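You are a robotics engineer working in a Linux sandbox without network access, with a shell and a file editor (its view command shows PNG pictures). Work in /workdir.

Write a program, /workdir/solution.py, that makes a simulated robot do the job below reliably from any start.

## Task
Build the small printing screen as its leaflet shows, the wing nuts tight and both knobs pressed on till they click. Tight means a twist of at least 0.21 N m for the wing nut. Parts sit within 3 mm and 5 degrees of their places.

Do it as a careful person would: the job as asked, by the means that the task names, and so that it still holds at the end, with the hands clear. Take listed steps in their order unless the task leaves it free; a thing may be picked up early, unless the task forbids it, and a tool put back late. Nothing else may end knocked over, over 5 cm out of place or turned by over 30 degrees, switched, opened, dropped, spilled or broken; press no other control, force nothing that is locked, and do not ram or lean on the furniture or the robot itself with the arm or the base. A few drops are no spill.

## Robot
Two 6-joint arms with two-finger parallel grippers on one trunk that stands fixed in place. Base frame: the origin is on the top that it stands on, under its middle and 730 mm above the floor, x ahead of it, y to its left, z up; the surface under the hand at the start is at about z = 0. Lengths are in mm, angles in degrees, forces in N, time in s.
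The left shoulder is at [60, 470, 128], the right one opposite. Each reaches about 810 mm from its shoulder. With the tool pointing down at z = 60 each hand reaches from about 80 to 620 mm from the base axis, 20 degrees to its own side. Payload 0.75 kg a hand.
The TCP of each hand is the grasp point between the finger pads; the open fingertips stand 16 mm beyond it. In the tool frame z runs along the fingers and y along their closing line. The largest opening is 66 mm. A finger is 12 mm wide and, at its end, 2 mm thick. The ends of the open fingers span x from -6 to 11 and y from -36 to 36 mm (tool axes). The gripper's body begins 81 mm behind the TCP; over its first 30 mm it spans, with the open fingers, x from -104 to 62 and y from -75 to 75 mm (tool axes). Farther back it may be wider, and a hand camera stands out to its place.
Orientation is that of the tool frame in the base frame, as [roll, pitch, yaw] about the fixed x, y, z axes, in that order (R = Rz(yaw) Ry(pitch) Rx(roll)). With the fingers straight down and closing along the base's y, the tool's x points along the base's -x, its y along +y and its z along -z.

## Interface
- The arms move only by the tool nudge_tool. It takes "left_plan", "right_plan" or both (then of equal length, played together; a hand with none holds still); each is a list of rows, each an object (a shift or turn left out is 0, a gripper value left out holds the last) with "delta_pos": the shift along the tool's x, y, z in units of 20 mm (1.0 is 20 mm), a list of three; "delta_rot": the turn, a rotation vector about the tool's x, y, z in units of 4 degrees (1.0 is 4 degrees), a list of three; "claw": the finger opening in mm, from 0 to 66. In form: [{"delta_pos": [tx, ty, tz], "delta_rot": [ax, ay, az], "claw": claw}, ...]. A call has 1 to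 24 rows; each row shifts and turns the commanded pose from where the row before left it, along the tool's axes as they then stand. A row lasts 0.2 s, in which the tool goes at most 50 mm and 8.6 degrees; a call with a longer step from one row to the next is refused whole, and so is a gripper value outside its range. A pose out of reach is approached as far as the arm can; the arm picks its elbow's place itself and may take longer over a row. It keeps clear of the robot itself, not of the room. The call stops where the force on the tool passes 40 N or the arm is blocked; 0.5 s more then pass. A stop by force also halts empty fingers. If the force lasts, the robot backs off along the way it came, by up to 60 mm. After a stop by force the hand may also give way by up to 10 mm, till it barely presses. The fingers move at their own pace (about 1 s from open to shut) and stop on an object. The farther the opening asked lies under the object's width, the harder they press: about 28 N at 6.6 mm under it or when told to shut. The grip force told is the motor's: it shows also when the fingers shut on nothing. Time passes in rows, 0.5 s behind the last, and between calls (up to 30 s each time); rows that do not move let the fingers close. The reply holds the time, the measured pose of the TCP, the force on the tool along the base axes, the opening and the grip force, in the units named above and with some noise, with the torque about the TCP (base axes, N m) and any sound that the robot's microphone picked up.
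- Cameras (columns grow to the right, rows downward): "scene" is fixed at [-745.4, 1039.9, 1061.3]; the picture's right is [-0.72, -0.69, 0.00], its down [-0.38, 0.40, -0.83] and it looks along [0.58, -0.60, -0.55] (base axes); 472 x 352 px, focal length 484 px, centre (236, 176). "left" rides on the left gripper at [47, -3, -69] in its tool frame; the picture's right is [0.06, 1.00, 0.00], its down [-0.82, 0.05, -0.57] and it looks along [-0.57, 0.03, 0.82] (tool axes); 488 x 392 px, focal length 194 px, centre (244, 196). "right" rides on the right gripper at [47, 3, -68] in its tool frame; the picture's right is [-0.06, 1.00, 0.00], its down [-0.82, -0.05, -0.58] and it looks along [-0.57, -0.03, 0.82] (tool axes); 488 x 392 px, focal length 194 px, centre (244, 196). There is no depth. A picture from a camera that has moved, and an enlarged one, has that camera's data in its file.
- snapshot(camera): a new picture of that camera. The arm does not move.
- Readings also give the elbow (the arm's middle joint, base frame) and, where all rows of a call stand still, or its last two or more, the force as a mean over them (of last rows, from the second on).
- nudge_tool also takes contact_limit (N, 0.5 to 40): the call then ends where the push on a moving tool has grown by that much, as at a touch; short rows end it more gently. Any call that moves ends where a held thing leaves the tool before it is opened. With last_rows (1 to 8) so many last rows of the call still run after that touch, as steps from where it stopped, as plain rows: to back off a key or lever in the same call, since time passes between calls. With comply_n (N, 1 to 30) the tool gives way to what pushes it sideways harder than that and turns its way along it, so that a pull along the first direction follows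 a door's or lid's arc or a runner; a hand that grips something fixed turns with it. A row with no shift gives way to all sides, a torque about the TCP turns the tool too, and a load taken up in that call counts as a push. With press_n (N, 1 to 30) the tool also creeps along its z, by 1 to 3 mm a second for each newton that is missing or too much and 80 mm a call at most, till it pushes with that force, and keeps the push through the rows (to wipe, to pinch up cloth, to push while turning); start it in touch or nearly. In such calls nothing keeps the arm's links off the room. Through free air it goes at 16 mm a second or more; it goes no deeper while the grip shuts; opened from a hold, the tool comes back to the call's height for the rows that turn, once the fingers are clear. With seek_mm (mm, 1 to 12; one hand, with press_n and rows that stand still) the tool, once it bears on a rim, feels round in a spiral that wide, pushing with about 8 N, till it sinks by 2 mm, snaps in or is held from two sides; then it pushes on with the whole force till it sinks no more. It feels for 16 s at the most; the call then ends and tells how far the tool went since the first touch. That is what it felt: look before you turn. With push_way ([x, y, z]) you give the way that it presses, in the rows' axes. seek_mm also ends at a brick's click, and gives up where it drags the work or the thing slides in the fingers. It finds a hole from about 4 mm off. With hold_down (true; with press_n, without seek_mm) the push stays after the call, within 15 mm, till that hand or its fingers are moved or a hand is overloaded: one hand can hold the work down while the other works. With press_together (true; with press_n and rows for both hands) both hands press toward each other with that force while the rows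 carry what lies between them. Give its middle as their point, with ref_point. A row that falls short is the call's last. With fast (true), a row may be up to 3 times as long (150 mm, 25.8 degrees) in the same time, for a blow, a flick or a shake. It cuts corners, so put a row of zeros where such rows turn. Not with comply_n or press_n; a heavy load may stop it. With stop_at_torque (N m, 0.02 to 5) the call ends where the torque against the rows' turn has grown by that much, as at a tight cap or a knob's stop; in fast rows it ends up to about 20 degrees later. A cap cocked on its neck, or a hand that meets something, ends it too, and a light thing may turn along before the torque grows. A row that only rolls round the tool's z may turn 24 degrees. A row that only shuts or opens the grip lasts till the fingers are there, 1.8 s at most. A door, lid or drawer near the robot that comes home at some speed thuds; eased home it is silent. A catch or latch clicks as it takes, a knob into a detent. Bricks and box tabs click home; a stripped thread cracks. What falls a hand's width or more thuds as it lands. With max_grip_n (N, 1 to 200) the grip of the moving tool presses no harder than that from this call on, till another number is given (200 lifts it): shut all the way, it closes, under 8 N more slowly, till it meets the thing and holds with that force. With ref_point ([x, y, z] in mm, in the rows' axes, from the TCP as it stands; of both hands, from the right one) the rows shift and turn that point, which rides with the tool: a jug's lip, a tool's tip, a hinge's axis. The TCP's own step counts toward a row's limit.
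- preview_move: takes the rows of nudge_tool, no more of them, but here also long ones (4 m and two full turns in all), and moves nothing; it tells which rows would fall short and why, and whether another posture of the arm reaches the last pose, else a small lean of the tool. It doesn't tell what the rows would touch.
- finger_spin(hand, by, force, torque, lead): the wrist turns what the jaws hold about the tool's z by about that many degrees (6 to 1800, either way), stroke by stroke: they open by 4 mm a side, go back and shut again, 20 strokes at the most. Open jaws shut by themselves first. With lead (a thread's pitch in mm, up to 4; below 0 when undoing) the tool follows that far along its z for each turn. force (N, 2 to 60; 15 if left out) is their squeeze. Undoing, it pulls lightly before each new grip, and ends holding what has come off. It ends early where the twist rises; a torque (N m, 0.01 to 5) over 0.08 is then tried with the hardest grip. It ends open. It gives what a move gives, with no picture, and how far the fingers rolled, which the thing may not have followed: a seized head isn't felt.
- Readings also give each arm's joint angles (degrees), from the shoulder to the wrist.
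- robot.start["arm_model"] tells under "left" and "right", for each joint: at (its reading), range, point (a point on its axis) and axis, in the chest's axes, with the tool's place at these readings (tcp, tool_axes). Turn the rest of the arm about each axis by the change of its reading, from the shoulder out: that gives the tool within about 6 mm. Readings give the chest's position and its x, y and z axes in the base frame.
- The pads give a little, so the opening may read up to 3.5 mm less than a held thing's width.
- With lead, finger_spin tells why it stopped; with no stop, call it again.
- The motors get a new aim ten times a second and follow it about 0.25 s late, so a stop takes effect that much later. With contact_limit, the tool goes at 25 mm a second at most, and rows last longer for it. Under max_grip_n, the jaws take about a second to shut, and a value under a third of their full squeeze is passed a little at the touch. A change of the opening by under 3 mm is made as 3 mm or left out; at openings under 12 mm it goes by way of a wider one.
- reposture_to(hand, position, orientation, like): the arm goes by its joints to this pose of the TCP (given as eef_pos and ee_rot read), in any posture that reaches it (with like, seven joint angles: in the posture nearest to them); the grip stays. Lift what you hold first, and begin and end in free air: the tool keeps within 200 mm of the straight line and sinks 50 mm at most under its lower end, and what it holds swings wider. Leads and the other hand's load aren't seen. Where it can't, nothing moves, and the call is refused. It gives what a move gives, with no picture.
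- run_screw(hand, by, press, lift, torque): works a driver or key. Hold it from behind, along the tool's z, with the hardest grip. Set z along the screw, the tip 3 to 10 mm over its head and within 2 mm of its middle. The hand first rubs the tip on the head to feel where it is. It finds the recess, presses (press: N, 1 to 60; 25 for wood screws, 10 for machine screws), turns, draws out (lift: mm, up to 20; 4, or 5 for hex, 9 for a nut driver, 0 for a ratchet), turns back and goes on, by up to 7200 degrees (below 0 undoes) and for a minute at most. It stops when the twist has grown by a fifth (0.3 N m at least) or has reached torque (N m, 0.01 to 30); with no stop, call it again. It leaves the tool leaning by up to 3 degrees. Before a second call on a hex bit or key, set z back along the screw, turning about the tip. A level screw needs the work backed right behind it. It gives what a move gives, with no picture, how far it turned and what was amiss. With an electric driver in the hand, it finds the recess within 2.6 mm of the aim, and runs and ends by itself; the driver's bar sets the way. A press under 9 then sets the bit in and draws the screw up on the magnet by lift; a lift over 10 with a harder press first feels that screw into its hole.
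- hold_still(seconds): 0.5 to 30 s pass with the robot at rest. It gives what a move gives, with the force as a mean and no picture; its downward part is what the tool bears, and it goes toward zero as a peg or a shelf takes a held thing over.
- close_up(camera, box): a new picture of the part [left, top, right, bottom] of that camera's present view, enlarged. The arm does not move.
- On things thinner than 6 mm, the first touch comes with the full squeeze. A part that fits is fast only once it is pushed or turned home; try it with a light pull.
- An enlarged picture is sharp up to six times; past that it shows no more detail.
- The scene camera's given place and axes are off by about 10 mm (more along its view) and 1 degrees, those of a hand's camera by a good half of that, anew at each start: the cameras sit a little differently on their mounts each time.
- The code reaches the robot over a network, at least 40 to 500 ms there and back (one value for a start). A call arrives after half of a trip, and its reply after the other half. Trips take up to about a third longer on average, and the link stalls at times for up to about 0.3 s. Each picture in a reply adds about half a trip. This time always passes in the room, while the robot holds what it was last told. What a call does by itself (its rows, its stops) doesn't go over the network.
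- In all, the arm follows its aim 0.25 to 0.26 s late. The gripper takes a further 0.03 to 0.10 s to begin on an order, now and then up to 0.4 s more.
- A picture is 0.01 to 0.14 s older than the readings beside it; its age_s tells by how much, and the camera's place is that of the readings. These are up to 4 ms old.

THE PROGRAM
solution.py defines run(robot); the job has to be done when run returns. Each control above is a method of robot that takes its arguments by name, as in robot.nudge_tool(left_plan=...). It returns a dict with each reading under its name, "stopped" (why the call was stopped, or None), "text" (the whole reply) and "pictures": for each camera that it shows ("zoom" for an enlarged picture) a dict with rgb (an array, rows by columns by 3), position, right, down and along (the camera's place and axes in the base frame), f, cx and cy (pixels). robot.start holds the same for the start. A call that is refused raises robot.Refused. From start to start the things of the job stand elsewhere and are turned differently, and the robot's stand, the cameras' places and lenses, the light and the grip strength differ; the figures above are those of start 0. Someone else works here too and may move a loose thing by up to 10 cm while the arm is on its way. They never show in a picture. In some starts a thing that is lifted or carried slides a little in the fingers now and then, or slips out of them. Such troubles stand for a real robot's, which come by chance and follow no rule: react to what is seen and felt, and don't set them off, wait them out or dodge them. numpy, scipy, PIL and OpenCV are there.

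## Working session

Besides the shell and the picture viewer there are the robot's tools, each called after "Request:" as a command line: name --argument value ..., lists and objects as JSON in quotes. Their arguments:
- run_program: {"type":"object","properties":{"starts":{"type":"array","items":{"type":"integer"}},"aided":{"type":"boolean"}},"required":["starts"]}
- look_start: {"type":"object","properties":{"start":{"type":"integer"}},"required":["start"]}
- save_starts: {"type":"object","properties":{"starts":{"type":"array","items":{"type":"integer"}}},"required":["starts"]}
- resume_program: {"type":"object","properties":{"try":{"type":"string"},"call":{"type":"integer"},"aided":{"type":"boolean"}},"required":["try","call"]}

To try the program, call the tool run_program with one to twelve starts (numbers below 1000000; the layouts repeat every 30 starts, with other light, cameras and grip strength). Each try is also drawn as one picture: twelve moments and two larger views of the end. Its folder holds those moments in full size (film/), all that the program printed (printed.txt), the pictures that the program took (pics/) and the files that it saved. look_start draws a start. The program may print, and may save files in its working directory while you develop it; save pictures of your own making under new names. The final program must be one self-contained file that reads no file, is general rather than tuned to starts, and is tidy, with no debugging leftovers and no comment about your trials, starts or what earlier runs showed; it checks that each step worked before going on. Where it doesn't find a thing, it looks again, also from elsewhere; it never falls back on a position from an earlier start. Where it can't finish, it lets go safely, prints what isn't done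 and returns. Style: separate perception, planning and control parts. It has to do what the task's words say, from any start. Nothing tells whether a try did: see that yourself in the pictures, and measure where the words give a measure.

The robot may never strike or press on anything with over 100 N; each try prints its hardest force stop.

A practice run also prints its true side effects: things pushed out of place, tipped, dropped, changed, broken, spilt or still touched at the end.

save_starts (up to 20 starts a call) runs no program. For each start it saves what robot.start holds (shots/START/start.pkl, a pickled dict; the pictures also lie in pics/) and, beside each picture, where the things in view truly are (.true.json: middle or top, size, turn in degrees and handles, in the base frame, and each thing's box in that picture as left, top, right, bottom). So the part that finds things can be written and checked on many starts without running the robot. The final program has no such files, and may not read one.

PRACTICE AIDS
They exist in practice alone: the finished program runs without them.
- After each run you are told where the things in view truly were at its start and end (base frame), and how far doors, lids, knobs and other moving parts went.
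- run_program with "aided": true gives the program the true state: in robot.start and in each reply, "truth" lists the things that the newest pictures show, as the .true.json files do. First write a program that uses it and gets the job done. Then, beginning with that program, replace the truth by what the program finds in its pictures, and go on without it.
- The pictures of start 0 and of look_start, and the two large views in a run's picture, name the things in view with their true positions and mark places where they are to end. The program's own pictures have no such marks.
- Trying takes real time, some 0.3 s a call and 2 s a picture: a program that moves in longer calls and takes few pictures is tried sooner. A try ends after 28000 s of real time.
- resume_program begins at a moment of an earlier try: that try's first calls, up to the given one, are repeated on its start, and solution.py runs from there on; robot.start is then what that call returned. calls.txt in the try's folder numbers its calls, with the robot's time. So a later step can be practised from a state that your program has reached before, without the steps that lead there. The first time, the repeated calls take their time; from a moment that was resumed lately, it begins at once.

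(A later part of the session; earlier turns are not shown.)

```bash
cd /workdir; sed -n "910,935p" runs/066_start5/replies.txt | cut -c1-230; cd dev; cat > t33.py <<'EOF'
from rp import *
np.set_printoptions(precision=1,suppress=True,linewidth=200)
C=calls('066_start5')
for n in (985,988,1020,1023,1026):
    if n in C: r=C[n][2]; print(n,C[n][0],r.get('left_joint angles'),r.get('right_joint angles'))
j=job_at('066_start5',2000)
for s in j.hands: print(j.hands[s].arm.calibration.errors)
EOF
python3 t33.py; cat ../src/d_calibration.py | sed -n 1,60p
```

```text
1026 nudge r t=1327.0 n=8  p=[367.6, -352.9, 219.0] F=[-2.0, 0.2, -1.1] M=[0.01, -0.18, -0.01] gap=65.5 0.1 
# panel again [0.65, 0.71, 0.69, 0.63, 0.53] [ 0.6  0.8  0.   0.8 -0.1 -0.2]
# spots 0.64[ 586. -392.] 0.62[ 362. -412.] 0.41[ 348. -248.] 0.39[ 442. -226.] 0.38[ 408. -270.] 0.38[ 368. -308.] 0.15[292. 424.] 0.14[ 560. -528.] 0.13[272.  28.] 0.11[276.   6.] 0.11[320.  26.] 0.10[386.  60.] 0.09[278. -16.] 
# survey [297.9   0.2] 178.96 wall -586.0 knob[ 586. -392.   15.] knob[ 362. -412.   15.] wing nut[ 348. -248.   10.] wing nut[ 442. -227.   10.] wing nut[ 409. -270.   10.] wing nut[ 368. -308.    9.]
# SETBACK a pose is out of reach
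1028 nudge r t=1336.1 n=2  p=[367.5, -352.9, 218.7] F=[-0.8, -1.4, -0.6] M=[0.01, -0.09, -0.01] gap=65.5 0.1 
# SETBACK a pose is out of reach
1029 nudge r t=1337.1 n=2  p=[367.5, -352.9, 218.7] F=[-0.7, 0.4, -0.8] M=[0.0, -0.1, 0.04] gap=65.5 0.2 
# SETBACK a pose is out of reach
1030 nudge r t=1338.2 n=2  p=[367.5, -352.9, 218.7] F=[-1.3, 0.7, 0.1] M=[0.01, -0.06, -0.01] gap=65.5 0.1 
# SETBACK a pose is out of reach
1031 nudge r t=1339.3 n=2  p=[367.5, -352.9, 218.7] F=[-1.5, -0.9, 0.2] M=[0.04, -0.08, 0.03] gap=65.5 0.1 
# SETBACK a pose is out of reach
1032 nudge r t=1340.4 n=2  p=[367.5, -352.9, 218.6] F=[0.5, 0.9, 0.2] M=[-0.02, -0.08, -0.01] gap=65.5 0.0 
# SETBACK a pose is out of reach
1033 nudge r t=1341.5 n=2  p=[367.5, -352.9, 218.6] F=[-1.7, 0.1, -0.7] M=[0.01, -0.1, 0.0] gap=65.5 0.1 
# SETBACK a pose is out of reach
1034 nudge r t=1342.5 n=2  p=[367.5, -352.9, 218.6] F=[-0.5, -0.3, 0.4] M=[0.01, -0.04, -0.01] gap=65.5 0.1 
1035 nudge r t=1343.6 n=2  p=[367.5, -352.9, 218.6] F=[-0.9, -0.1, 0.3] M=[0.01, -0.06, 0.03] gap=65.5 0.1 
1036 nudge r t=1344.7 n=2  p=[367.5, -352.9, 218.6] F=[-1.4, 0.5, 0.1] M=[0.01, -0.06, -0.02] gap=65.5 0.1 
985 nudge_tool [66.4, -4.1, 0.0, 96.9, -8.4, 101.6, -21.7] [13.7, -7.6, 0.0, 97.3, 1.3, 90.4, 0.9]
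988 nudge_tool [51.9, -5.5, 0.0, 97.4, -3.1, 89.8, -164.4] [13.6, -7.6, 0.0, 97.2, 1.3, 90.4, 0.9]
1020 nudge_tool [15.0, -7.6, 0.0, 97.7, -3.5, 91.5, 0.6] [65.1, -5.1, 0.0, 97.9, -3.9, 100.2, -20.9]
1023 nudge_tool [15.0, -7.6, 0.0, 97.7, -3.5, 91.5, 0.6] [50.5, -5.5, 0.0, 97.4, 1.4, 88.1, -164.4]
1026 nudge_tool [14.9, -7.6, 0.0, 97.7, -3.5, 91.5, 0.6] [20.1, -5.2, 0.0, 97.8, 1.3, 88.2, -175.1]
[ 0.9 -0.2  0.3 -3.4 -1.6  0.4  0.   0.   0.  -0.1 -0.   0.  -0.2 -0.3  0.   0.   0.4 -0.5  0.  -0.2  0.  -0.1  0.   0.1]
[-0.2  0.1  0.4 -1.  -0.8 -1.5  0.   0.   0.   0.1  0.1  0.  -0.1 -0.5 -0.  -0.  -0.4  0.3 -0.2  0.1 -0.   0.5  0.3 -0.2]
# ======================================================================================
# Perception: where the hands and their cameras truly are
# ======================================================================================


def skew(v):
    return np.array([[0, -v[2], v[1]], [v[2], 0, -v[0]], [-v[1], v[0], 0]])


def carried(lever):
    """Turns a (turn, shift) at one point into that at a point `lever` away from it."""
    return np.block([[np.eye(3), np.zeros((3, 3))], [-np.radians(skew(lever)), np.eye(3)]])


class Calibration:
    """One arm's errors: joint offsets, sag under load, a tilted base and a shifted camera."""

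    SPREAD = np.r_[[2.5] * 6, 0.01, 0.06, 0.1, 0.3, 0.25, 0.01, 0.4, 0.4, 0.01, 0.7, 0.7, 0.7,
                   0.3, 0.3, 0.3, 0.3, 0.3, 0.3]

    def __init__(self, side, read_tool, given_camera):
        self.side = side
        self.given_mount = inverse(read_tool) @ given_camera
        self.seen_mount = self.given_mount
        self.errors = np.zeros(len(self.SPREAD))

    def base(self):
        centre = shift(*SHOULDER[self.side])
        return centre @ twist(self.errors[12:18]) @ inverse(centre)

    def mount(self):
        return twist(self.errors[18:]) @ self.seen_mount

    def joint_error(self, q):
        return self.errors[:6] + self.errors[6:12] * gravity_load(self.side, q)

    def tool(self, q):
        """The true tool pose at these joint readings."""
        return self.base() @ forward(self.side, q + self.joint_error(q))

    def joints(self, tool):
        """The joint readings at which the tool truly has this pose, or None."""
        q = solve_joints(self.side, inverse(self.base()) @ tool)
        return None if q is None else q - self.joint_error(q - self.errors[:6])

    def joints_of_picture(self, data):
        return solve_joints(self.side, camera_pose(data) @ inverse(self.given_mount))

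    def sensitivity(self, q):
        """The tool's (turn, shift) for a unit of each error."""
        tool = self.tool(q)
        J = jacobian(self.side, q + self.joint_error(q))[[3, 4, 5, 0, 1, 2]]
        return np.hstack([J, J * gravity_load(self.side, q), carried(tool[:3, 3] - SHOULDER[self.side]),
                          np.kron(np.eye(2), tool[:3, :3])])

    def fit_mount(self, data, gap):
        """Finds the camera's place from the fingertips in its picture; tells how well they matched."""
        picture, model = Picture(data, self.given_mount), finger_outlines(gap)
        X, along, _ = edge_samples(picture, model, np.eye(4), (), limit=80)
        out = unit(np.cross(X - self.given_mount[:3, 3], along)) * np.sign(X[:, 1:2])
```

```bash
cd /workdir; L=$(grep -n "SETBACK a pose" runs/066_start9/replies.txt | head -1 | cut -d: -f1); sed -n "$((L-14)),$((L+1))p" runs/066_start9/replies.txt | cut -c1-200; echo; grep -n "SETBACK\|# transfer\|# survey\|# shift" runs/066_start27/replies.txt | cut -c1-230 | head -24
```

```text
197 nudge l t=266.3 n=5  p=[281.1, -73.9, 51.8] F=[1.3, -4.6, -4.8] M=[-0.19, -0.02, -0.01] gap=27.2 25.1 
# settled 2 1.14 [-0.1 -0.5  0.5  0.  -0.3 -0.1]
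198 nudge l t=267.7 n=2  p=[280.7, -72.8, 44.6] F=[0.9, -1.5, 2.3] M=[0.28, 0.09, -0.03] gap=27.2 25.1 
# offset [0. 0. 0.] landed [-1.6 -0.5  0. ]
# hold 0.64 403 [13.5 -0.1 -0.8  0.1  1.7 -0.1]
# on pins [-7.9  1.1] 2.48
201 nudge l t=270.8 n=4  p=[281.7, -75.9, 64.1] F=[6.4, -15.4, -0.2] M=[0.14, -0.04, -0.03] gap=27.2 25.0 
202 nudge l t=272.8 n=6  p=[282.3, -77.9, 98.1] F=[4.5, -14.6, 0.1] M=[0.12, 0.0, -0.02] gap=27.2 24.8 
204 nudge l t=274.9 n=6  p=[289.1, 15.0, 96.0] F=[4.7, -9.8, -1.7] M=[0.15, -0.01, 0.01] gap=27.2 25.0 
205 repos l t=275.8 n=0 {'position': [291.16745625371254, 14.004980038064323, 116.038194329515], 'orientation': [176.9741353279285, 3.86089940612525, 98.90576265046083]} p=[289.2, 15.7, 95.7] F=[3.6, 
206 nudge l t=277.5 n=5  p=[290.7, 14.7, 71.5] F=[0.9, -0.1, 2.6] M=[0.11, 0.03, 0.0] gap=27.2 25.1 
# panel 0.8 133 [ 0.4  0.3 -0.1  0.1 -0.   0. ]
# hold 0.76 420 [13.  -0.  -0.5  0.2  0.1  0. ]
# pins 2 0.91 335 [-0.4  0.   0.4 -0.  -0.  -0.1]
# SETBACK a pose is out of reach
211 nudge l t=281.3 n=5  p=[291.0, 15.9, 93.5] F=[0.9, -1.6, -4.9] M=[-0.19, -0.07, 0.0] gap=27.2 25.4 

67:# survey [299.8 -36.1] -0.97 wall -584.0 long bar[104.  98.   9.] long bar[422. 230.  10.] short bar[ 514. -130.   18.] short bar[414. 120.  16.] knob[ 360. -216.   15.] knob[ 434. -180.   15.] wing nut[ 398. -298.    9.] washe
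70:# transfer left long bar [422.2 229.6  10.1] tilt 0.81 -> 0 [301.3  49.9   2. ] 0.0 cost 3.01 leans 180.0 179.19
111:# transfer left long bar [103.9  98.2   8.9] tilt 0.12 -> None [270. -30.   2.] 0.0 cost 71.33 leans 156.0 156.05
123:# SETBACK the hand rests on something
158:# survey [300.  -33.3] -0.87 wall -584.0 long bar[103.  99.   9.] short bar[ 514. -130.   17.] short bar[414. 120.  16.] knob[ 362. -218.   15.] knob[ 436. -180.   15.] washer[398. 392.  18.] wing nut[ 398. -298.    9.] wing n
160:# transfer left long bar [103.2  98.8   8.9] tilt 0.75 -> None [250. -30.   2.] 0.0 cost 74.91 leans 156.0 156.65
170:# SETBACK the hand rests on something
206:# survey [298.4 -32.5] -1.03 wall -586.0 long bar[103.  98.   9.] short bar[ 514. -130.   18.] short bar[414. 120.  16.] knob[ 434. -178.   15.] knob[ 360. -218.   15.] washer[400. 392.  18.] wing nut[ 398. -298.    9.] washer
209:# transfer left long bar [102.8  98.    8.8] tilt 0.21 -> None [250. -30.   2.] 0.0 cost 77.74 leans 166.0 166.19
239:# transfer right long bar [251.6 -29.4  12. ] tilt 0.0 -> 1 [ 296.8 -118.4    2. ] 0.0 cost 3.24 leans 180.0 180.0
282:# transfer right short bar [ 514.1 -130.3   18.1] tilt 1.09 -> 1 [183.7 -33.    3.5] 0.78 cost 4.43 leans 180.0 178.61
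287:# SETBACK a short bar is not where it was
321:# survey [300.  -35.5] -1.05 wall -584.0 short bar[ 506. -211.   18.] short bar[414. 120.  16.] knob[ 360. -216.   15.] knob[ 434. -180.   15.] washer[400. 392.  18.] wing nut[ 398. -298.    9.] wing nut[ 386. -426.    9.] was
322:# transfer right short bar [ 506.2 -210.7   17.6] tilt 0.99 -> 1 [184.  -33.4   2. ] 0.0 cost 1.98 leans 180.0 179.01
364:# transfer left short bar [413.9 120.3  16. ] tilt 0.34 -> 0 [414.1 -36.9   4.1] 0.7 cost 13.12 leans 168.0 167.63
455:# transfer left washer [456.2 425.4  18.6] tilt 0.71 -> 1 [185.7  52.6  21.6] 0.28 cost 1.54 leans 180.0 179.06
488:# transfer left washer [396.  389.4  18.4] tilt 0.89 -> 2 [ 179.8 -117.9   22.7] 0.08 cost 12.25 leans 158.0 157.52
526:# transfer left washer [487.2 374.3  18.7] tilt 0.62 -> 0 [417.   46.1  23.3] 0.47 cost 13.1 leans 180.0 178.91
562:# transfer left washer [427.  337.8  18.1] tilt 0.83 -> None [310. -10.   2.] 0.0 cost 4.0 leans 180.0 179.17
594:# transfer right washer [311.2  -6.7   3.1] tilt 0.51 -> 3 [ 412.6 -123.6   23.8] 0.66 cost 7.75 leans 180.0 179.72
709:# transfer right wing nut [ 275.3 -253.4    7.8] tilt 90.37 -> None [ 350.  -265.7    3.3] 28.7 cost 32.0 leans 158.0 140.32
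739:# transfer right wing nut [ 385.6 -426.3    7.9] tilt 90.55 -> None [ 431.9 -251.1    1.7] 14.35 cost 25.09 leans 148.0 135.8
768:# transfer right wing nut [ 331.4 -399.5    7.7] tilt 89.43 -> None [ 352.2 -350.     1.7] 14.35 cost 25.43 leans 148.0 136.92
797:# transfer right wing nut [ 397.2 -297.5    7.2] tilt 90.84 -> None [ 391.9 -308.9    1.7] 14.35 cost 27.23 leans 140.0 143.48
```

```bash
cd /workdir; grep -n "SETBACK\|# transfer\|# survey\|# spots\|# inspect" runs/066_start17/replies.txt | cut -c1-250 | tail -16;  grep -n "# survey\|# spots" runs/066_start17/replies.txt | cut -c1-450 | head -3; cat src/e_stock.py
```

```text
1315:# transfer right wing nut [ 388.7 -227.9   10.3] tilt 0.6 -> None [270.  10.   2.] 0.0 cost 8.53 leans 180.0 179.4
1343:# inspect right wing nut [270.4  11.3  11. ] wing nut [1.  0.7 0.2] 0.38
1346:# transfer left wing nut [271.4  12.   11.2] tilt 0.38 -> 1 [188.6  72.7  23.1] 0.42 cost 6.24 leans 180.0 179.43
1534:# inspect right knob [ 228. -472.   15.] knob [ 2.4  6.1 -0.4] 0.17
1538:# inspect right knob [ 168. -614.   15.] knob [ 8.5  4.9 -1. ] 0.55
1539:# transfer right knob [ 230.4 -465.9   14.6] tilt 0.17 -> 1 [207.9  -8.1  23. ] 0.39 cost 0.18 leans 180.0 179.47
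1582:# SETBACK no knob is in sight and within reach
1612:# spots 0.64[ 170. -620.] 0.21[544. 532.] 0.15[ 556. -620.] 0.09[462. 446.] 0.08[ 204. -192.]
1613:# survey [322.7  13. ] 11.41 wall -680.0 knob[ 170. -620.   15.]
1617:# inspect right knob [ 170. -620.   15.] knob [ 6.3 10.8 -0.8] 0.81
1618:# SETBACK no knob is in sight and within reach
1652:# spots 0.33[ 186. -608.] 0.15[ 554. -622.] 0.14[520. 526.] 0.12[228.  60.] 0.12[386.  92.] 0.10[262. -74.] 0.10[294. -68.] 0.09[408. -44.]
1653:# survey [321.7  14.8] 11.32 wall -682.0 knob[ 176. -609.   14.]
1654:# transfer right knob [ 176.3 -609.2   14.2] tilt 0.81 -> None [ 350. -270.    0.] 0.0 cost 109.29 leans 148.0 148.59
1681:# inspect right knob [ 348.5 -269.5   15. ] knob [ 0.7  0.1 -0.7] 0.38
1682:# transfer right knob [ 349.2 -269.5   14.3] tilt 0.38 -> 0 [435.4  37.6  22. ] 0.0 cost 18.45 leans 158.0 158.19
67:# spots 0.65[ 228. -474.] 0.57[364. 318.] 0.52[430. 342.] 0.50[454. 286.] 0.50[ 482. -216.] 0.48[ 296. -494.] 0.48[388. 262.] 0.48[ 304. -256.] 0.47[ 512. -558.] 0.13[ 226. -130.] 0.13[ 556. -622.] 0.10[526. 522.] 0.10[ 270. -118.] 0.10[ 222. -106.]
76:# spots 0.66[ 228. -472.] 0.66[ 168. -614.] 0.57[364. 318.] 0.52[430. 342.] 0.50[ 296. -494.] 0.50[454. 286.] 0.49[ 304. -258.] 0.49[ 482. -216.] 0.48[388. 262.] 0.46[ 512. -558.] 0.14[ 556. -622.] 0.13[ 226. -130.] 0.10[ 270. -118.] 0.10[ 222. -106.] 0.10[526. 522.] 0.08[264. -96.]
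77:# survey [240.4 -94.4] 15.14 wall -680.0 long bar[477.  14.  14.] long bar[299. 156.   6.] short bar[ 323. -322.   18.] short bar[ 535. -386.   16.] knob[ 228. -472.   15.] knob[ 168. -614.   15.] washer[364. 318.  18.] washer[430. 342.  18.] wing nut[ 296. -494.    9.] washer[454. 286.  18.] wing nut[ 304. -258.    9.] wing nut[ 482. -216.    9.] washer[388. 262.  18.] wing nut[ 512. -558.    9.]
# ======================================================================================
# Perception: telling the parts apart and taking stock
# ======================================================================================


def bar_from_strip(pictures, T, length, kinds, on_frame):
    """The bar that a wooden strip on the map is, or None; where none fits flat, one may lie on something."""
    pictures = sorted(pictures, key=lambda p: norm(p.camera[:3, 3] - T[:3, 3]) + 1e3 * ~p.shows(T[None, :3, 3], 20)[0])[:3]
    fits = []
    for left, right in ((12, 12), (22, 22), (30, 30), (25, 5), (5, 25)) if on_frame else ((0, 0), (20, 0), (0, 20), (20, 20)):
        for kind in kinds:
            spare, propped = kind.size[0] - length, bool(left or right)
            if -45 < spare < 130:
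                play = max(abs(spare) / (4 if on_frame else 2), 8)
                slope = pose(rot_y(np.degrees(left - right) / (kind.size[0] - 40)), (0, 0, (left + right) / 2))
                starts = [T @ shift(way * play, aside) @ slope @ stance for way in (-1, 0, 1) for stance in kind.stances
                          for aside in ((0,) if propped and not on_frame else (0, -7, 7))]
                spread = (3, 3, 4, 8, 8, 5) if propped else (0.5, 0.5, 4, 8, 8, 1)
                fit = best_fit(pictures, kind.model, starts, spread, (7, 5, 3, 2, 1.5))
                doubt = 0.04 * (tilt_of(fit.pose) > 20) + 0.05 * propped + 0.002 * abs(spare) * (not on_frame)
                fits.append((fit.quality - doubt, kind, fit.pose))
        if max((fit[0] for fit in fits), default=1) > (0.7 if on_frame else 0.55):
            break
    quality, kind, T = max(fits, key=lambda fit: fit[0], default=(0, None, None))
    note('strip', length, [round(float(f[0]), 2) for f in fits], quality, kind and kind.name, *([T[:3, 3], tilt_of(T)] if kind else []))
    return Part(kind, T) if quality > 0.33 else None


def edge_directions(picture, scale):
    """The edges of a shrunk picture as complex numbers of the doubled angle, up to 1 long for clear edges."""
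    small = cv2.resize(260 * picture.light ** 0.22, None, fx=scale, fy=scale, interpolation=cv2.INTER_AREA)
    across, down = (cv2.Sobel(small, -1, *order) / 4 for order in ((1, 0), (0, 1)))
    field = ((down - 1j * across) ** 2).sum(2)
    return gaussian_filter(field / (np.abs(field) + (1.5 * picture.faint) ** 2), 1.0)


def located(picture, model, starts, reach, tilt, blockers=()):
    """Slides each start's edges over a close-up, up to `reach` each way, and fits the few that match best."""
    pixel, placed = 0.6, []
    scale, r = norm(picture.camera[:3, 3] - starts[0][:3, 3]) / picture.f / pixel, int(reach / pixel)
    field, near = np.pad(edge_directions(picture, scale), r + 1), 1 - 0.1 * (np.mgrid[-1:1:2j * r + 1j, -1:1:2j * r + 1j] ** 2).sum(0)
    for T in starts:
        X, along, weight = edge_samples(picture, model, T, blockers, 70)
        if len(X) > 15:
            uv = picture.project(apply(T, X))
            pattern = weight * (unit(picture.project(apply(T, X + 0.05 * along)) - uv) @ (1, -1j)) ** 2
            windows = (field[row:row + 2 * r + 1, column:column + 2 * r + 1] for column, row in (scale * uv).astype(int) + 1)
            score = near * sum(map(np.multiply, pattern, windows)).real / (weight.sum() + 5)
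            slide = (np.array(np.unravel_index(score.argmax(), score.shape))[::-1] - r) / scale
            origin, moved_to = picture.on_plane(uv.mean(0) + np.array([(0, 0), slide]), apply(T, X)[:, 2].mean())
            placed.append((score.max(), shift(*moved_to - origin) @ T))
    placed.sort(key=lambda pair: -pair[0])
    fits = [fit_model([picture], model, T, (tilt, tilt, 15, 4, 4, 3), (first, 1.5, 1.5, 0.8, 0.4), None, blockers)
            for _, T in placed[:3] for first in (4, 2)]
    return max(fits, key=lambda fit: fit.quality * min(1.0, fit.count / 60), default=Fit(starts[0]))


def yaws_of(kind, T):
    """The turns about the upright axis to try on a small part that rests like this."""
    return range(0, 360, 18) if abs(T[2, 2]) < 0.98 else range(-90, 90, 18) if kind is NUT else [0]


def is_plausible(picture, part, floors, blockers):
    """Whether a fitted small part is in sight, rests on something, and is colourless as metal or black plastic are.

    A washer on its edge must also be brighter than the shadow along a bar, which has its shape.
    """
    model = part.kind.model
    solids = [model.a[model.owner == k] for k, _ in model.solids]
    X = apply(part.pose, np.vstack([0.6 * points + 0.4 * points.mean(0) for points in solids]))
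    shown = picture.shows(X) & ~picture.hidden(X, blockers)
    if shown.mean() < 0.3 or not any(-6 < model.lowest(part.pose) - floor < 13 for floor in floors):
        return False
    red, green, blue = np.log(picture.colours(picture.project(X[shown])[None])[0]).T
    dark = np.median(green) < np.log(np.median(picture.light[..., 1])) - 0.8
    return (np.abs(red - blue) < 0.65).mean() > 0.55 and not (dark and part.kind is WASHER and tilt_of(part.pose) > 55)


def small_part_at(picture, p, floors, kinds, likely, blockers=()):
    """The small part of one of these kinds that a close-up shows near p on one of these floors, or None.

    The likely kind is favoured, and so is the upright stance: a flat washer also looks like a tilted one.
    """
    fits, sight = [], picture.project(p)
    for kind in sorted(kinds, key=lambda kind: kind is not likely):
        for stances, tilt, favour in ((kind.stances[:1], 1.2, 0.1), (kind.stances[1:], 5, 0)):
            starts = []
            for floor, stance in itertools.product(floors, stances):
                place = picture.on_plane(sight, floor + apply(stance, kind.middle)[2])
                starts += [flat_pose(*place[:2], yaw, floor) @ stance for yaw in yaws_of(kind, stance)]
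            fit = located(picture, kind.model, starts, 18, tilt, blockers)
            part = Part(kind, fit.pose)
            quality = fit.quality * is_plausible(picture, part, floors, blockers)
            fits.append((quality + favour + 0.05 * (kind is likely), quality, part))
        if max(quality for _, quality, _ in fits) > 0.75:
            break
    note('fits', *[f'{part.kind.name} {quality:.2f}' for _, quality, part in fits])
    return max((found for found in fits if found[1] > 0.5), key=lambda found: found[0], default=[None])[-1]


def refit_bar(picture, kind, T, blockers):
    """A bar's pose near this one; where that fits badly, it may lie farther aside or on another of its faces."""
    across, fits = unit(np.cross(UP, T[:3, 0])), []
    floor = kind.model.lowest(T)
    rolled = [flat_pose(*apply(T, BAR_MIDDLE)[:2], yaw_of(T), floor) @ stance for stance in kind.stances]
    for poses, sideways, enough in (([T], [0], 0.78), (rolled, [0, -7, 7], 0.6), ([T], [-12, 12, -24, 24], 0)):
        starts = [shift(*y * across) @ start @ shift(x=x) for start in poses for x in (0, -7, 7, -18, 18) for y in sideways]
        fits.append(best_fit([picture], kind.model, starts, (1, 1, 6, 6, 6, 2), (7, 5, 3, 2, 1.2), blockers))
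        if max(fit.quality for fit in fits) > enough:
            break
    return max(fits, key=lambda fit: fit.quality + 0.06 * (fit is fits[0]))


def refit(picture, kind, T, blockers):
    """A part's pose in a picture, given about where it is."""
    if kind in BARS:
        return refit_bar(picture, kind, T, blockers)
    fit = fit_model([picture], kind.model, T, (1, 1, 10, 5, 5, 2), (5, 3, 2, 1.5, 0.8, 0.4), None, blockers)
    if fit.quality < 0.7:
        starts = [turned_about(apply(T, kind.middle), rot_z(yaw)) @ T for yaw in yaws_of(kind, T)]
        again = located(picture, kind.model, starts, 10, 1, blockers)
        fit = again if again.quality > fit.quality + 0.03 else fit
    return fit


def near_misses(picture, kind, T):
    """Poses that a fit may have taken for this one: a bar slid along, or a washer's two rims mixed up."""
    if kind in BARS:
        return [T @ shift(x=x) for x in sorted(range(-15, 16, 3), key=abs)]
    sight, right = unit(T[:3, 3] - picture.camera[:3, 3]), picture.camera[:3, 0]
    errors = itertools.product((0, -3, 3), (0, -5, 5)) if kind is WASHER else [(0, 0)]
    return [shift(*depth * sight) @ turned_about(T[:3, 3], rot_of(tilt * right)) @ T for depth, tilt in errors]


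def fit_in_fingers(pictures, kind, held):
    """Where a part sits between the fingers, given where it was last; all poses are in the tool's frame."""
    search, prior = (5, 3, 2, 1.2, 0.7, 0.4), squared(kind, held)
    spread = (1 if kind in BARS else 2, 6, 2 if kind in BARS else 3, 4, 1, 4)
    fit = fit_model(pictures, kind.model, held, spread, search, prior)
    if fit.quality < 0.62:
        slides = [shift(x, 0, z) @ prior for x, z in ((7, 0), (-7, 0), (0, 6), (0, -5))]
        slides += [pose(rot_y(turn)) @ prior for turn in ((-8, 8, -17, 17) if kind in BARS else (-25, 25))]
        again = best_fit(pictures, kind.model, slides, (3, 12, 4, 6, 1, 5), search)
        fit = again if again.quality > fit.quality + 0.08 else fit
    T, search = fit.pose, (0.6, 0.4, 0.3)
    if kind in BARS:
        T, search = squared(kind, T) @ shift(x=(held[:3, 3] - T[:3, 3]) @ T[:3, 0]), (1.5, 1, 0.6, 0.4)
    fits = [fit_model(pictures, kind.model, start, spread, search) for start in near_misses(pictures[0], kind, T)]
    return fits[int(np.argmax([fit.quality - 0.0015 * k for k, fit in enumerate(fits)]))]


def cells_of_parts(parts, margin):
    cells = np.zeros(GRID.shape[:2], bool)
    for foot, half_x, half_y, _ in (part.blocks()[0] for part in parts):
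        cells |= cells_under(foot, half_x + margin, half_y + margin)
    return cells


def large_patches(mask, area):
    labels, stats = cv2.connectedComponentsWithStats(mask.astype(np.uint8))[1:3]
    return mask & (stats[labels, -1] * CELL ** 2 > area)


def rough_part(scene, p, shade):
    """A small part as far as the map tells: dark ones are knobs, those on the rest are washers."""
    floor = scene.floor_under(p)
    kind = KNOB if shade < -0.42 else WASHER if floor == RAIL_TOP else NUT
    return Part(kind, shift(p[0], p[1], floor), seen=False)


def plain_patches(scene, bars):
    """The cells of the bars' free tops, and those of the stencil."""
    corners = np.any([cells_under(scene.panel @ shift(x, y), 20, 20) for x, y in STUDS], axis=0)
    tops = cells_of_parts(bars, -2) & ~corners & ~cells_of_parts([part for part in scene.mounted() if part not in bars], 4)
    covered = cells_of_parts([part for part in scene.loose() if part.kind in BARS], 12)
    return tops & ~covered, cells_under(scene.panel, 94, 64) & ~covered


def cells_of_leaves(panel):
    return np.any([cells_within(panel, leaf) for leaf in LEAVES] + [cells_under(panel, 1, 58)], axis=0)


def take_in_spots(scene, spots, earlier):
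    """Clear spots become parts, those seen closely before if they are still there; faint ones become hints."""
    scene.hints = []
    for strength, p, shade in spots:
        same = [part for part in earlier if part not in scene.parts and norm(part.middle[:2] - p) < 10]
        part = same[0] if same else rough_part(scene, p, shade)
        (scene.parts if same or strength > 0.25 else scene.hints).append(part)


def find_panel_again(scene, pictures):
    """Follows the panel where it has been moved."""
    model = scene.assembly()[0]
    fits = [find_panel(picture, scene.panel, model) for picture in sorted(pictures, key=lambda p: -int(stencil_mask(p).sum()))[:5]]
    best = max((fit for fit in fits if fit), key=lambda fit: fit.quality, default=None)
    note('panel again', [fit and round(float(fit.quality), 2) for fit in fits], best and pose_error(best.pose, scene.panel))
    scene.move_panel(levelled(best.pose if best else scene.panel, 0))


def loose_bars(pictures, table, known, frame):
    """The bars on the table; where some are missing, also those that lie up on the frame."""
    known = known | cells_of_parts(frame, 10)
    kinds = [kind for kind in BARS if sum(bar.kind is kind for bar in frame) < 2]
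    bars = list(filter(None, (bar_from_strip(pictures, *strip, kinds, False) for strip in table.strips(known))))
    if len(frame) + len(bars) < 4:
        nothing = np.zeros_like(known)
        strips = TableMap(pictures, nothing, nothing, FRAME_TOP + 12).strips(known | cells_of_parts(bars, 14))
        bars += filter(None, (bar_from_strip(pictures, *strip, kinds, True) for strip in strips))
    return bars


def survey_table(scene, room, pictures):
    """Fills in the scene and the room's limits from pictures of the whole table."""
    find_panel_again(scene, pictures)
    frame = [part for part in scene.mounted() if part.kind in BARS]
    earlier = [part for part in scene.loose() if part.seen_closely and part.kind in SMALL_PARTS]
    table = TableMap(pictures, cells_of_parts(frame, 0), cells_under(scene.panel, 58, 66))
    panel = cells_under(scene.panel, 136, 106)
    board = table.board(grown(panel, 8))
    if board.any():
        middle, (a, b), angle = cv2.minAreaRect(GRID[board].astype(np.float32))
        scene.rest = flat_pose(*middle, angle + 90 * (b > a))
    bulky = opened(table.seen & ~table.bare & ~table.wood & ~panel & ~board, 44)
    bars = loose_bars(pictures, table, grown(bulky, 6) | grown(board, 4), frame)
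    scene.parts = scene.mounted() + bars
    known = panel | grown(board, 4) | cells_of_parts(bars, 12)
    fixed = bulky | large_patches(grown(opened(table.seen & ~table.bare & ~known, 8), 3), 2600)
    room.take_limits(fixed, table.seen)
    scene.elbow_room = distances(fixed | board | ~table.seen)
    spots = table.spots(known & ~board | grown(fixed, 8), plain_patches(scene, frame), cells_of_leaves(scene.panel))
    note('spots', *[f'{s:.2f}{p}' for s, p, _ in spots if room.on_table(p)][:16])
    take_in_spots(scene, [spot for spot in spots if room.on_table(spot[1])], earlier)
    scene.adopt_seated()
```

```bash
cd /workdir; sed -n "111,124p;160,170p;209,222p" runs/066_start27/replies.txt | cut -c1-190; L=$(grep -n "SETBACK the hand fell" runs/066_start27/replies.txt | head -1 | cut -d: -f1); echo; sed -n "$((L-10)),$((L+1))p" runs/066_start27/replies.txt | cut -c1-330; ls runs/066_start27/k_01[6-9]* runs/066_start27/k_02[0-9]*jpg | grep jpg | tr '\n' ' '
```

```text
# transfer left long bar [103.9  98.2   8.9] tilt 0.12 -> None [270. -30.   2.] 0.0 cost 71.33 leans 156.0 156.05
190 nudge l t=282.4 n=16  p=[111.6, 106.2, 78.1] F=[2.1, -4.5, -2.3] M=[-0.11, -0.13, 0.02] gap=46.1 0.1 
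191 repos l t=283.4 n=0 {'position': [109.14709701359338, 104.57597061959224, 87.27583854692298], 'orientation': [-160.4436734692422, -2.4071640472165656, 87.54524608375073]} p=[111.3, 106.2
192 nudge l t=285.0 n=4  p=[110.9, 107.1, 62.3] F=[0.1, -0.4, 1.7] M=[0.16, 0.02, -0.08] gap=46.1 0.1 
# check long bar 0.84 310 [ -4.2 -12.5  -9.   -0.9   2.4   0.1]
194 nudge l t=287.6 n=5  p=[104.1, 93.2, 35.9] F=[-0.5, 0.3, 9.9] M=[0.25, -0.05, 0.01] gap=45.4 0.1 
195 nudge l t=289.4 n=5  p=[107.3, 97.0, 30.0] F=[0.7, -0.7, 2.4] M=[0.07, 0.08, 0.02] gap=46.1 0.1 
196 nudge l t=291.2 n=5  p=[107.7, 95.8, 30.7] F=[0.2, -0.7, 2.4] M=[0.14, 0.13, 0.01] gap=46.1 0.0 
# settled 3 1.14 [ 0.   0.2  0.  -0.1 -0.2  0.2]
197 nudge l t=292.9 n=4  p=[107.0, 94.9, 16.4] F=[2.2, 2.1, 15.5] M=[0.38, -0.27, -0.02] gap=45.0 0.0 
198 nudge l t=294.7 n=5  p=[105.7, 91.8, 16.6] F=[0.7, -0.9, 12.0] M=[0.3, -0.13, -0.05] gap=45.4 0.1 
199 nudge l t=296.5 n=5  p=[106.4, 92.1, 16.3] F=[0.2, 2.2, 21.0] M=[0.42, -0.27, 0.0] gap=44.6 0.1 
# SETBACK the hand rests on something
200 nudge l t=297.9 n=2  p=[102.0, 91.9, 18.4] F=[-1.1, 3.1, 27.3] M=[0.55, -0.43, 0.11] gap=54.4 0.1 
# transfer left long bar [103.2  98.8   8.9] tilt 0.75 -> None [250. -30.   2.] 0.0 cost 74.91 leans 156.0 156.65
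279 nudge l t=415.2 n=18  p=[111.6, 112.9, 77.2] F=[0.3, -0.8, 3.0] M=[0.19, -0.01, -0.07] gap=45.6 0.0 
280 repos l t=416.2 n=0 {'position': [109.17254280973373, 113.27716128894468, 77.98422436426074], 'orientation': [160.12825399044505, 4.155992550705906, -92.93353078279621]} p=[111.1, 114.8,
281 nudge l t=417.8 n=4  p=[111.2, 113.7, 63.2] F=[0.4, -0.1, 2.4] M=[0.17, 0.04, -0.09] gap=45.6 0.0 
# check long bar 0.84 306 [-4.4 12.3 -9.3  0.9  2.5 -0.4]
283 nudge l t=420.4 n=5  p=[105.7, 127.6, 31.4] F=[0.2, -1.2, 2.4] M=[0.17, 0.07, -0.09] gap=45.6 0.0 
# settled 1 0.47 [-0.   0.1 -0.4  0.   0.4 -0.2]
284 nudge l t=422.1 n=4  p=[105.5, 125.7, 17.3] F=[0.4, 5.1, 10.8] M=[0.11, -0.26, 0.04] gap=45.1 0.0 
285 nudge l t=423.9 n=5  p=[106.0, 124.2, 17.2] F=[0.4, 0.2, 9.6] M=[0.06, -0.19, -0.03] gap=45.0 0.1 
286 nudge l t=425.7 n=5  p=[104.7, 123.2, 16.9] F=[0.1, 3.3, 18.1] M=[0.02, -0.4, 0.1] gap=44.5 0.2 
# SETBACK the hand rests on something
# transfer left long bar [102.8  98.    8.8] tilt 0.21 -> None [250. -30.   2.] 0.0 cost 77.74 leans 166.0 166.19
367 nudge l t=550.4 n=17  p=[108.8, 152.9, 76.8] F=[0.4, -0.7, 1.9] M=[0.16, 0.02, -0.01] gap=43.0 0.0 
368 repos l t=551.4 n=0 {'position': [108.59671551436169, 150.4773780253567, 77.28621743317854], 'orientation': [170.35006692957487, 3.770161534697902, -92.54211158527222]} p=[108.4, 152.9, 
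369 nudge l t=553.0 n=4  p=[110.1, 151.0, 62.4] F=[0.3, -0.1, 3.2] M=[0.18, -0.01, -0.05] gap=43.0 0.1 
# check long bar 0.95 269 [-0.2  3.  -2.1  0.3  0.6 -0.1]
371 nudge l t=555.6 n=5  p=[109.3, 154.6, 36.9] F=[0.5, -1.4, 3.4] M=[0.16, 0.07, 0.0] gap=43.0 0.1 
# settled 1 0.18 [-0.1  0.  -0.   0.1 -0.  -0.1]
372 nudge l t=557.2 n=4  p=[108.8, 153.1, 20.0] F=[0.5, -1.5, 2.7] M=[0.15, -0.01, -0.06] gap=43.0 0.1 
# settled 0 0.34 [-0.1  0.  -0.   0.1 -0.  -0.1]
373 nudge l t=558.5 n=2  p=[108.7, 154.2, 15.8] F=[0.0, 3.4, 4.1] M=[-0.2, -0.11, 0.09] gap=42.9 0.0 
# at grip [-0.4  0.4 -0.7  0.1  0.3  0.2]
374 nudge l t=559.9 n=2  p=[109.4, 154.8, 14.7] F=[0.0, 2.0, 3.3] M=[-0.04, -0.1, -0.01] gap=27.0 28.7 
# gripped 27.0 28.7 [-1.1 -0.2  0.5 -0.2  0.3  0.1]
376 nudge l t=563.2 n=11  p=[111.5, 153.4, 96.0] F=[-0.1, -0.9, -4.4] M=[-0.17, 0.02, 0.06] gap=27.0 29.3 

# settled 0 0.37 [ 0.   0.1 -0.2  0.1  0.1 -0. ]
1403 nudge r t=2126.6 n=2  p=[392.9, -104.0, 38.9] F=[-4.5, -3.5, 4.6] M=[0.14, -0.12, -0.01] gap=0.0 23.0 
# press on [-0.1 -0.6 -1.4 -0.3  0.1 -0.1]
1404 nudge r t=2127.8 n=2  p=[393.0, -104.0, 38.7] F=[-4.3, -4.6, 8.7] M=[0.12, -0.04, 0.02] gap=0.0 22.7 
# check wing nut 0.89 305 [-0.9 -1.6  0.2 -0.2  0.1  0.6]
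1406 nudge l t=2130.2 n=5  p=[183.3, 50.0, 64.1] F=[0.1, -1.6, 1.5] M=[0.13, 0.12, 0.04] gap=44.6 0.0 
1407 nudge l t=2132.1 n=5  p=[182.5, 49.0, 64.5] F=[-0.7, 2.2, 1.7] M=[-0.01, 0.02, 0.0] gap=44.6 0.1 
# settled 2 0.76 [-0.2 -0.  -0.5 -0.1  0.5 -0.3]
1408 nudge l t=2133.7 n=4  p=[180.7, 46.9, 49.7] F=[0.4, -0.9, 2.4] M=[0.21, -0.02, -0.03] gap=44.6 0.0 
1409 nudge l t=2134.7 n=5  p=[177.3, 46.1, 51.4] F=[0.3, -0.4, -4.2] M=[-0.17, -0.1, -0.02] gap=44.6 0.1 ["left hand out of reach, approached as far as the arm can: row 1 (row 1: the arm would meet the robot's body; short by 6.0 mm and 1.0 degrees)"]
# SETBACK the hand fell short of a pose
1410 nudge l t=2136.1 n=2  p=[176.3, 45.3, 53.5] F=[1.8, -5.5, -2.1] M=[0.17, -0.04, -0.04] gap=56.6 0.0 
runs/066_start27/k_0163_hold.jpg runs/066_start27/k_0168_panel.jpg runs/066_start27/k_0171_hold.jpg runs/066_start27/k_0171_pins.jpg runs/066_start27/k_0171_pinsb.jpg runs/066_start27/k_0178_hold.jpg runs/066_start27/k_0182_ends.jpg runs/066_start27/k_0187_panel.jpg runs/066_start27/k_0188_check.jpg runs/066_start27/k_0193_check.jpg runs/066_start27/k_0282_check.jpg 
```

```bash
cd /workdir; python3 - <<'EOF'
import cv2,numpy as np
a=[cv2.imread(f'runs/066_start27/k_{n}_check.jpg') for n in ('0193','0282','0370')]
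cv2.imwrite('pics/m.png',cv2.resize(np.hstack(a),None,fx=1.2,fy=1.2))
EOF
sed -n 1,157p src/c_edges.py
```

```text
# ======================================================================================
# Perception: pictures, and fitting a model's pose to their edges
# ======================================================================================


def contrast(a, b):
    """How unlike two colours (in linear light) look."""
    return 260 * np.linalg.norm(a ** 0.22 - b ** 0.22, axis=-1)


class Picture:
    """A picture, its camera's pose, and the posed models that may hide things in it."""

    def __init__(self, data, camera, blockers=()):
        self.rgb = np.ascontiguousarray(data["rgb"][..., :3])
        self.f, self.centre = data["f"], np.array([data["cx"], data["cy"]], float)
        self.size = np.array(self.rgb.shape[1::-1])
        self.camera, self.blockers = camera, list(blockers)
        self.light = cv2.GaussianBlur(((self.rgb.astype(np.float32) + 14) / 269) ** 2.4, (0, 0), 0.8)
        steps = contrast(self.light[2:], self.light[:-2])
        self.faint = 3.0 + 1.5 * float(np.percentile(steps, 40))

    def relative_to(self, frame):
        """The same picture with all poses given in another frame."""
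        other, back = copy.copy(self), inverse(frame)
        other.camera = back @ self.camera
        other.blockers = [(model, back @ T, margin) for model, T, margin in self.blockers]
        return other

    def project(self, X):
        Y = apply(inverse(self.camera), X)
        return self.centre + self.f * Y[..., :2] / np.maximum(Y[..., 2:], 1e-3)

    def inside(self, uv, border=3.0):
        return np.all((uv > border) & (uv < self.size - border), axis=-1)

    def on_plane(self, uv, z):
        """Where the rays through these pixels meet the height z."""
        uv = np.asarray(uv, float)
        rays = np.concatenate([(uv - self.centre) / self.f, np.ones_like(uv[..., :1])], -1) @ self.camera[:3, :3].T
        return self.camera[:3, 3] + rays * (z - self.camera[2, 3]) / np.minimum(rays[..., 2:], -1e-3)

    def hidden(self, X, extra=()):
        hidden = np.zeros(len(X), bool)
        for model, T, margin in self.blockers + list(extra):
            back = inverse(T)
            hidden |= model.hides(apply(back, self.camera[:3, 3]), apply(back, X), margin)
        return hidden

    def shows(self, X, border=3.0):
        return self.inside(self.project(X), border) & ~self.hidden(X)

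    def colours(self, uv):
        grid = (uv - 0.5).astype(np.float32)
        return cv2.remap(self.light, grid[..., 0], grid[..., 1], cv2.INTER_LINEAR, borderMode=cv2.BORDER_REPLICATE)


def edge_samples(picture, model, T, blockers, limit=350):
    """Evenly spaced points (model frame) on the edges that the picture should show."""
    eye = apply(inverse(T), picture.camera[:3, 3])
    a, b, weight, owner = model.edges_seen_from(eye)
    ua, ub = picture.project(apply(T, a)), picture.project(apply(T, b))
    length = np.linalg.norm(ub - ua, axis=1) * (picture.inside(ua) | picture.inside(ub))
    ends = np.cumsum(np.minimum(length, 200))
    if not len(ends) or ends[-1] < 10:
        return np.zeros((0, 3)), np.zeros((0, 3)), np.zeros(0)
    step = max(2.0, ends[-1] / limit)
    places = np.arange(step / 2, ends[-1], step)
    k = np.searchsorted(ends, places)
    X = b[k] + (a - b)[k] * ((ends[k] - places) / np.minimum(length[k], 200))[:, None]
    world = apply(T, X)
    keep = picture.inside(picture.project(world), 4) & ~model.self_hidden(eye, X, owner[k])
    keep &= ~picture.hidden(world, blockers)
    return X[keep], unit(b - a)[k][keep], weight[k][keep]


def match_edges(picture, world, along, reach):
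    """For each point: the nearest strong edge across its line, the line's normal, the edge's clarity."""
    uv = picture.project(world)
    tangent = unit(picture.project(world + 0.05 * along) - uv)
    normal = np.c_[tangent[:, 1], -tangent[:, 0]]
    offsets = np.arange(-np.ceil(reach) - 2, np.ceil(reach) + 2.1, 0.5)
    line = uv[:, None] + normal[:, None] * offsets[None, :, None]
    profile = sum(picture.colours(line + tangent[:, None] * s) for s in (-1.5, 0, 1.5)) / 3
    slope = np.linalg.norm(profile[:, 4:] - profile[:, :-4], axis=2)
    left, middle, right = slope[:, :-2], slope[:, 1:-1], slope[:, 2:]
    offsets, strength = offsets[3:-3], contrast(profile[:, 5:-1], profile[:, 1:-5])
    merit = np.sqrt(strength) * np.exp(-0.7 * (offsets / reach) ** 2) * ((middle >= left) & (middle > right))
    rows, k = np.arange(len(uv)), merit.argmax(1)
    a, b, c = left[rows, k], middle[rows, k], right[rows, k]
    offset = offsets[k] + 0.25 * np.clip((c - a) / np.maximum(2 * b - a - c, 1e-9), -1, 1)
    clarity = np.clip(strength[rows, k] / picture.faint - 1, 0, 1) * (merit[rows, k] > 0)
    return uv + normal * offset[:, None], normal, clarity


class Fit:
    """A fitted pose, the share of its edges that were found, and how well the edges fix it."""

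    def __init__(self, T, quality=0.0, count=0, information=None):
        self.pose, self.quality, self.count, self.information = T, quality, count, information


def fit_model(pictures, model, start, spread, search, prior=None, blockers=()):
    """Moves the model from `start` till its edges lie on those of the pictures.

    The spread says how far the pose may lie from the prior: turns about and shifts along the
    base axes at the model's origin. The search lists how far (mm) to look for edges in each round.
    """
    prior = start if prior is None else prior
    stiffness = 1 / np.array(spread, float) ** 2
    fit = Fit(start)
    for distance in search:
        T, matches = fit.pose, []
        for picture in pictures:
            X, along, weight = edge_samples(picture, model, T, blockers)
            if len(X) > 5:
                depth = np.median(apply(inverse(picture.camera) @ T, X)[:, 2])
                scale = picture.f / depth
                reach = float(np.clip(distance * scale, 2.0, 60.0))
                found = match_edges(picture, apply(T, X), along @ T[:3, :3].T, reach)
                matches.append((picture, X, weight, reach, 0.25 + 0.08 * scale, *found))
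        if not matches:
            return Fit(T)
        for _ in range(3):
            H, g, found, total = np.zeros((6, 6)), np.zeros(6), 0.0, 0.0
            for picture, X, weight, reach, noise, edge, normal, clarity in matches:
                world = apply(T, X)
                Y = apply(inverse(picture.camera), world)
                miss = ((edge - picture.project(world)) * normal).sum(1)
                pull = np.c_[normal, -(normal * Y[:, :2]).sum(1) / Y[:, 2]] * (picture.f / Y[:, 2:])
                pull = pull @ picture.camera[:3, :3].T
                J = np.c_[np.radians(np.cross(world - T[:3, 3], pull)), pull]
                w = weight * clarity / (1 + (miss / max(reach / 3, noise)) ** 2) ** 2
                w *= min(1.0, 40 / weight.sum()) / max(noise, reach / 10) ** 2
                H += J.T @ (J * w[:, None])
                g += J.T @ (w * miss)
                found += (weight * clarity * np.exp(-(miss / (2.5 * noise)) ** 2)).sum()
                total += weight.sum()
            back = pose_error(prior, T)[[3, 4, 5, 0, 1, 2]]
            step = np.linalg.solve(H + np.diag(stiffness), g + stiffness * back)
            T = pose(rot_of(step[:3]) @ T[:3, :3], T[:3, 3] + step[3:])
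        fit = Fit(T, found / total, sum(len(match[1]) for match in matches), H)
    return fit


def best_fit(pictures, model, starts, spread, search, blockers=()):
    """Tries all starts roughly and goes on with the few best."""
    def merit(fit):
        return fit.quality * min(1.0, fit.count / 60)
    rough = [(fit_model(pictures, model, T, spread, search[:-2], T, blockers), T) for T in starts]
    rough = sorted(rough, key=lambda tried: -merit(tried[0]))[:3]
    return max((fit_model(pictures, model, fit.pose, spread, search[-3:], T, blockers) for fit, T in rough), key=merit)


def camera_pose(data):
    U, _, V = np.linalg.svd(np.c_[data["right"], data["down"], data["along"]])
    return pose(U @ V, data["position"])
```

View /workdir/pics/m.png

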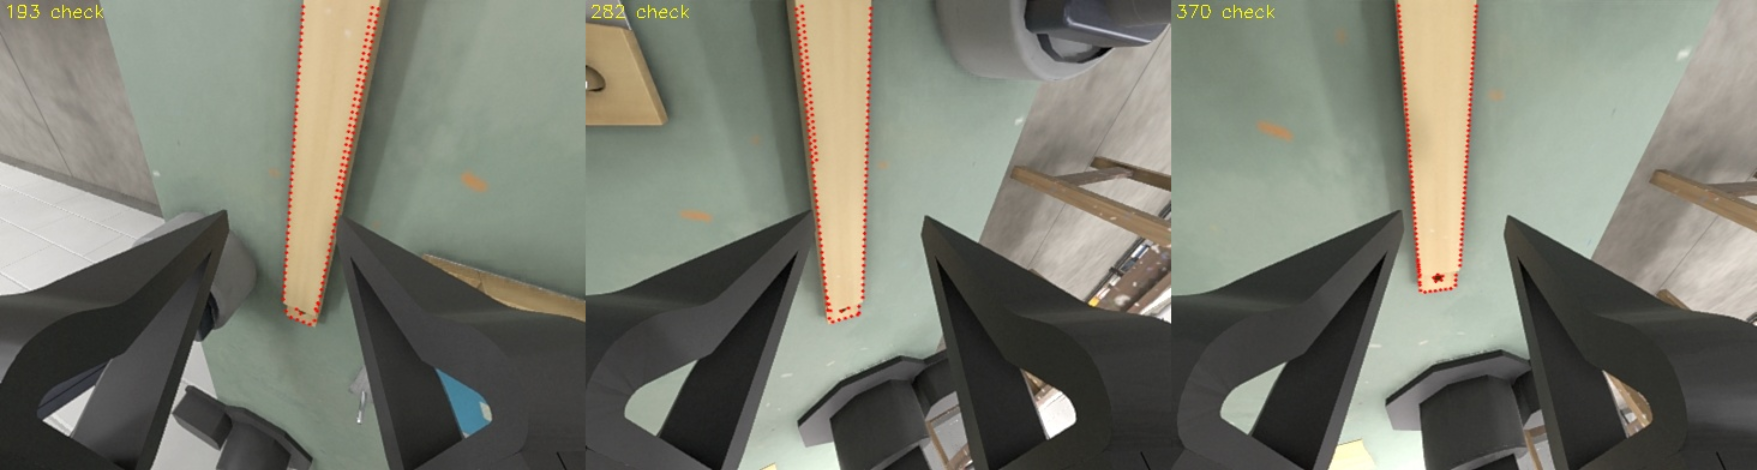

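```bash
cd /workdir/dev; cat > t34.py <<'EOF'
from rp import *
np.set_printoptions(precision=1,suppress=True,linewidth=200)
run='066_start27'
for n in (193,282,370):
    job=job_at(run,n); P=pic(run,n,job); bar=job.scene.loose(LONG_BAR)[0]; T=bar.pose
    for sz,rt in ((2,1),(0.7,0.5),(0.3,0.3),(0.1,0.2)):
        f=best_fit([P],LONG_BAR.model,[T@shift(x=x) for x in (0,-7,7,-18,18)],(rt,rt,6,6,6,sz),(7,5,3,2,1.2))
        g=fit_model([P],LONG_BAR.model,f.pose,(1,1,6,6,6,2),(2,1.2,1.2))
        print(n,sz,round(f.quality,2),pose_error(f.pose,T),round(g.quality,2),pose_error(g.pose,T))
run='066_start17'
job=job_at(run,1582); k=job.scene.loose(KNOB)[0]; print(k.middle,job.room.wall,job.room.joint_offsets['right'])
room=job.room; best=[]
for rough in (0,1):
  R=[]
  for g in (rough_grips(k,0) if rough else grips_of(k,0)):
    tool=g.tool_for(k.pose); row=[]
    for z in (0,62):
        q=solve_joints('right',shift(z=z)@tool); rd=q-room.joint_offsets['right']; T,pts,_=chain('right',q); hand=apply(T,Room.HAND)
        cen,rad=hand_balls(round(g.opening/2))
        row.append([min((rd-JOINT_LOW).min(),(JOINT_HIGH-rd).min()),hand[:,1].min()-room.wall-8,pts[3,1]-room.wall-60,(from_feet(apply(forward('right',rd),cen))-rad).min(),5*(64+rd[0]),room.clearance('right',q,fingertips(g.opening))])
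    R.append((np.min(row,0),tilt_of(tool),yaw_of(tool)))
  for r in sorted(R,key=lambda r:-r[0].min())[:5]: print(rough,r[0],round(r[1]),round(r[2]))
EOF
python3 build.py lib 2>/dev/null || (cd ..; python3 dev/build.py lib); python3 t34.py
```

```text
193 2 0.84 [ -4.2 -12.5  -9.   -0.9   2.4   0.1] 0.84 [ -4.4 -14.7  -9.5  -0.5   2.5  -0. ]
193 0.7 0.91 [ 0.5 -0.4  0.8 -0.1 -0.3 -0.2] 0.92 [ 0.6  0.8  1.1 -0.4 -0.4 -0.1]
193 0.3 0.9 [ 0.4 -1.5  0.4  0.1 -0.2 -0.2] 0.92 [ 0.6  0.5  1.1 -0.3 -0.4 -0.1]
193 0.1 0.88 [ 0.3 -2.2  0.   0.1 -0.2 -0.2] 0.91 [ 0.6  0.5  1.  -0.3 -0.4 -0.1]
282 2 0.84 [-4.4 12.3 -9.3  0.9  2.5 -0.4] 0.85 [-4.5 14.1 -9.7  0.6  2.6 -0.3]
282 0.7 0.9 [ 0.6  1.3  0.5 -0.  -0.6 -0.1] 0.9 [ 0.7  0.1  0.8  0.2 -0.8 -0.1]
282 0.3 0.88 [ 0.5  1.7  0.3 -0.1 -0.4 -0. ] 0.89 [ 0.7  0.3  0.7  0.2 -0.8 -0.1]
282 0.1 0.86 [ 0.3  2.3  0.  -0.1 -0.2 -0. ] 0.89 [ 0.6  0.4  0.7  0.2 -0.8 -0.1]
370 2 0.95 [-0.2  3.  -2.1  0.3  0.6 -0.1] 0.95 [-0.2  3.  -2.2  0.3  0.6 -0.1]
370 0.7 0.95 [-0.1  2.9 -1.5  0.   0.8 -0. ] 0.95 [-0.2  2.9 -1.9  0.2  0.9 -0.1]
370 0.3 0.9 [ 0.   2.2 -0.7 -0.1  0.7  0. ] 0.95 [-0.2  2.8 -1.7  0.2  1.  -0.1]
370 0.1 0.8 [ 0.3  1.7 -0.1 -0.1  0.3  0.1] 0.95 [-0.2  2.9 -1.9  0.2  0.8 -0.1]
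[ 176.3 -609.2   14.2] -680.0 [-0.7  0.4  0.1  1.3  1.4 -3.4]
0 [  8.7   9.4  90.4   2.4 187.9   2.4] 158 -90
0 [ 15.6   4.1  79.7  -0.  202.4  -0. ] 158 -120
0 [  9.4  -3.8  85.1   8.3 177.8  -3.8] 158 90
0 [ 25.2  -4.5  66.2  22.8 215.9  -4.5] 148 -150
0 [ 15.4  21.2 106.8  -7.4 252.9  -7.4] 148 -120
1 [ 21.5   2.8  82.5   7.8 231.1   2.8] 148 -140
1 [ 23.   10.5  96.7   7.  255.1   0.8] 138 -140
1 [ 22.6   8.3  94.4   5.2 251.5   0.8] 138 -140
1 [ 23.5  12.8  98.9   9.  258.7   0.8] 138 -140
1 [ 21.2   0.5  80.2   6.2 227.    0.5] 148 -140
```

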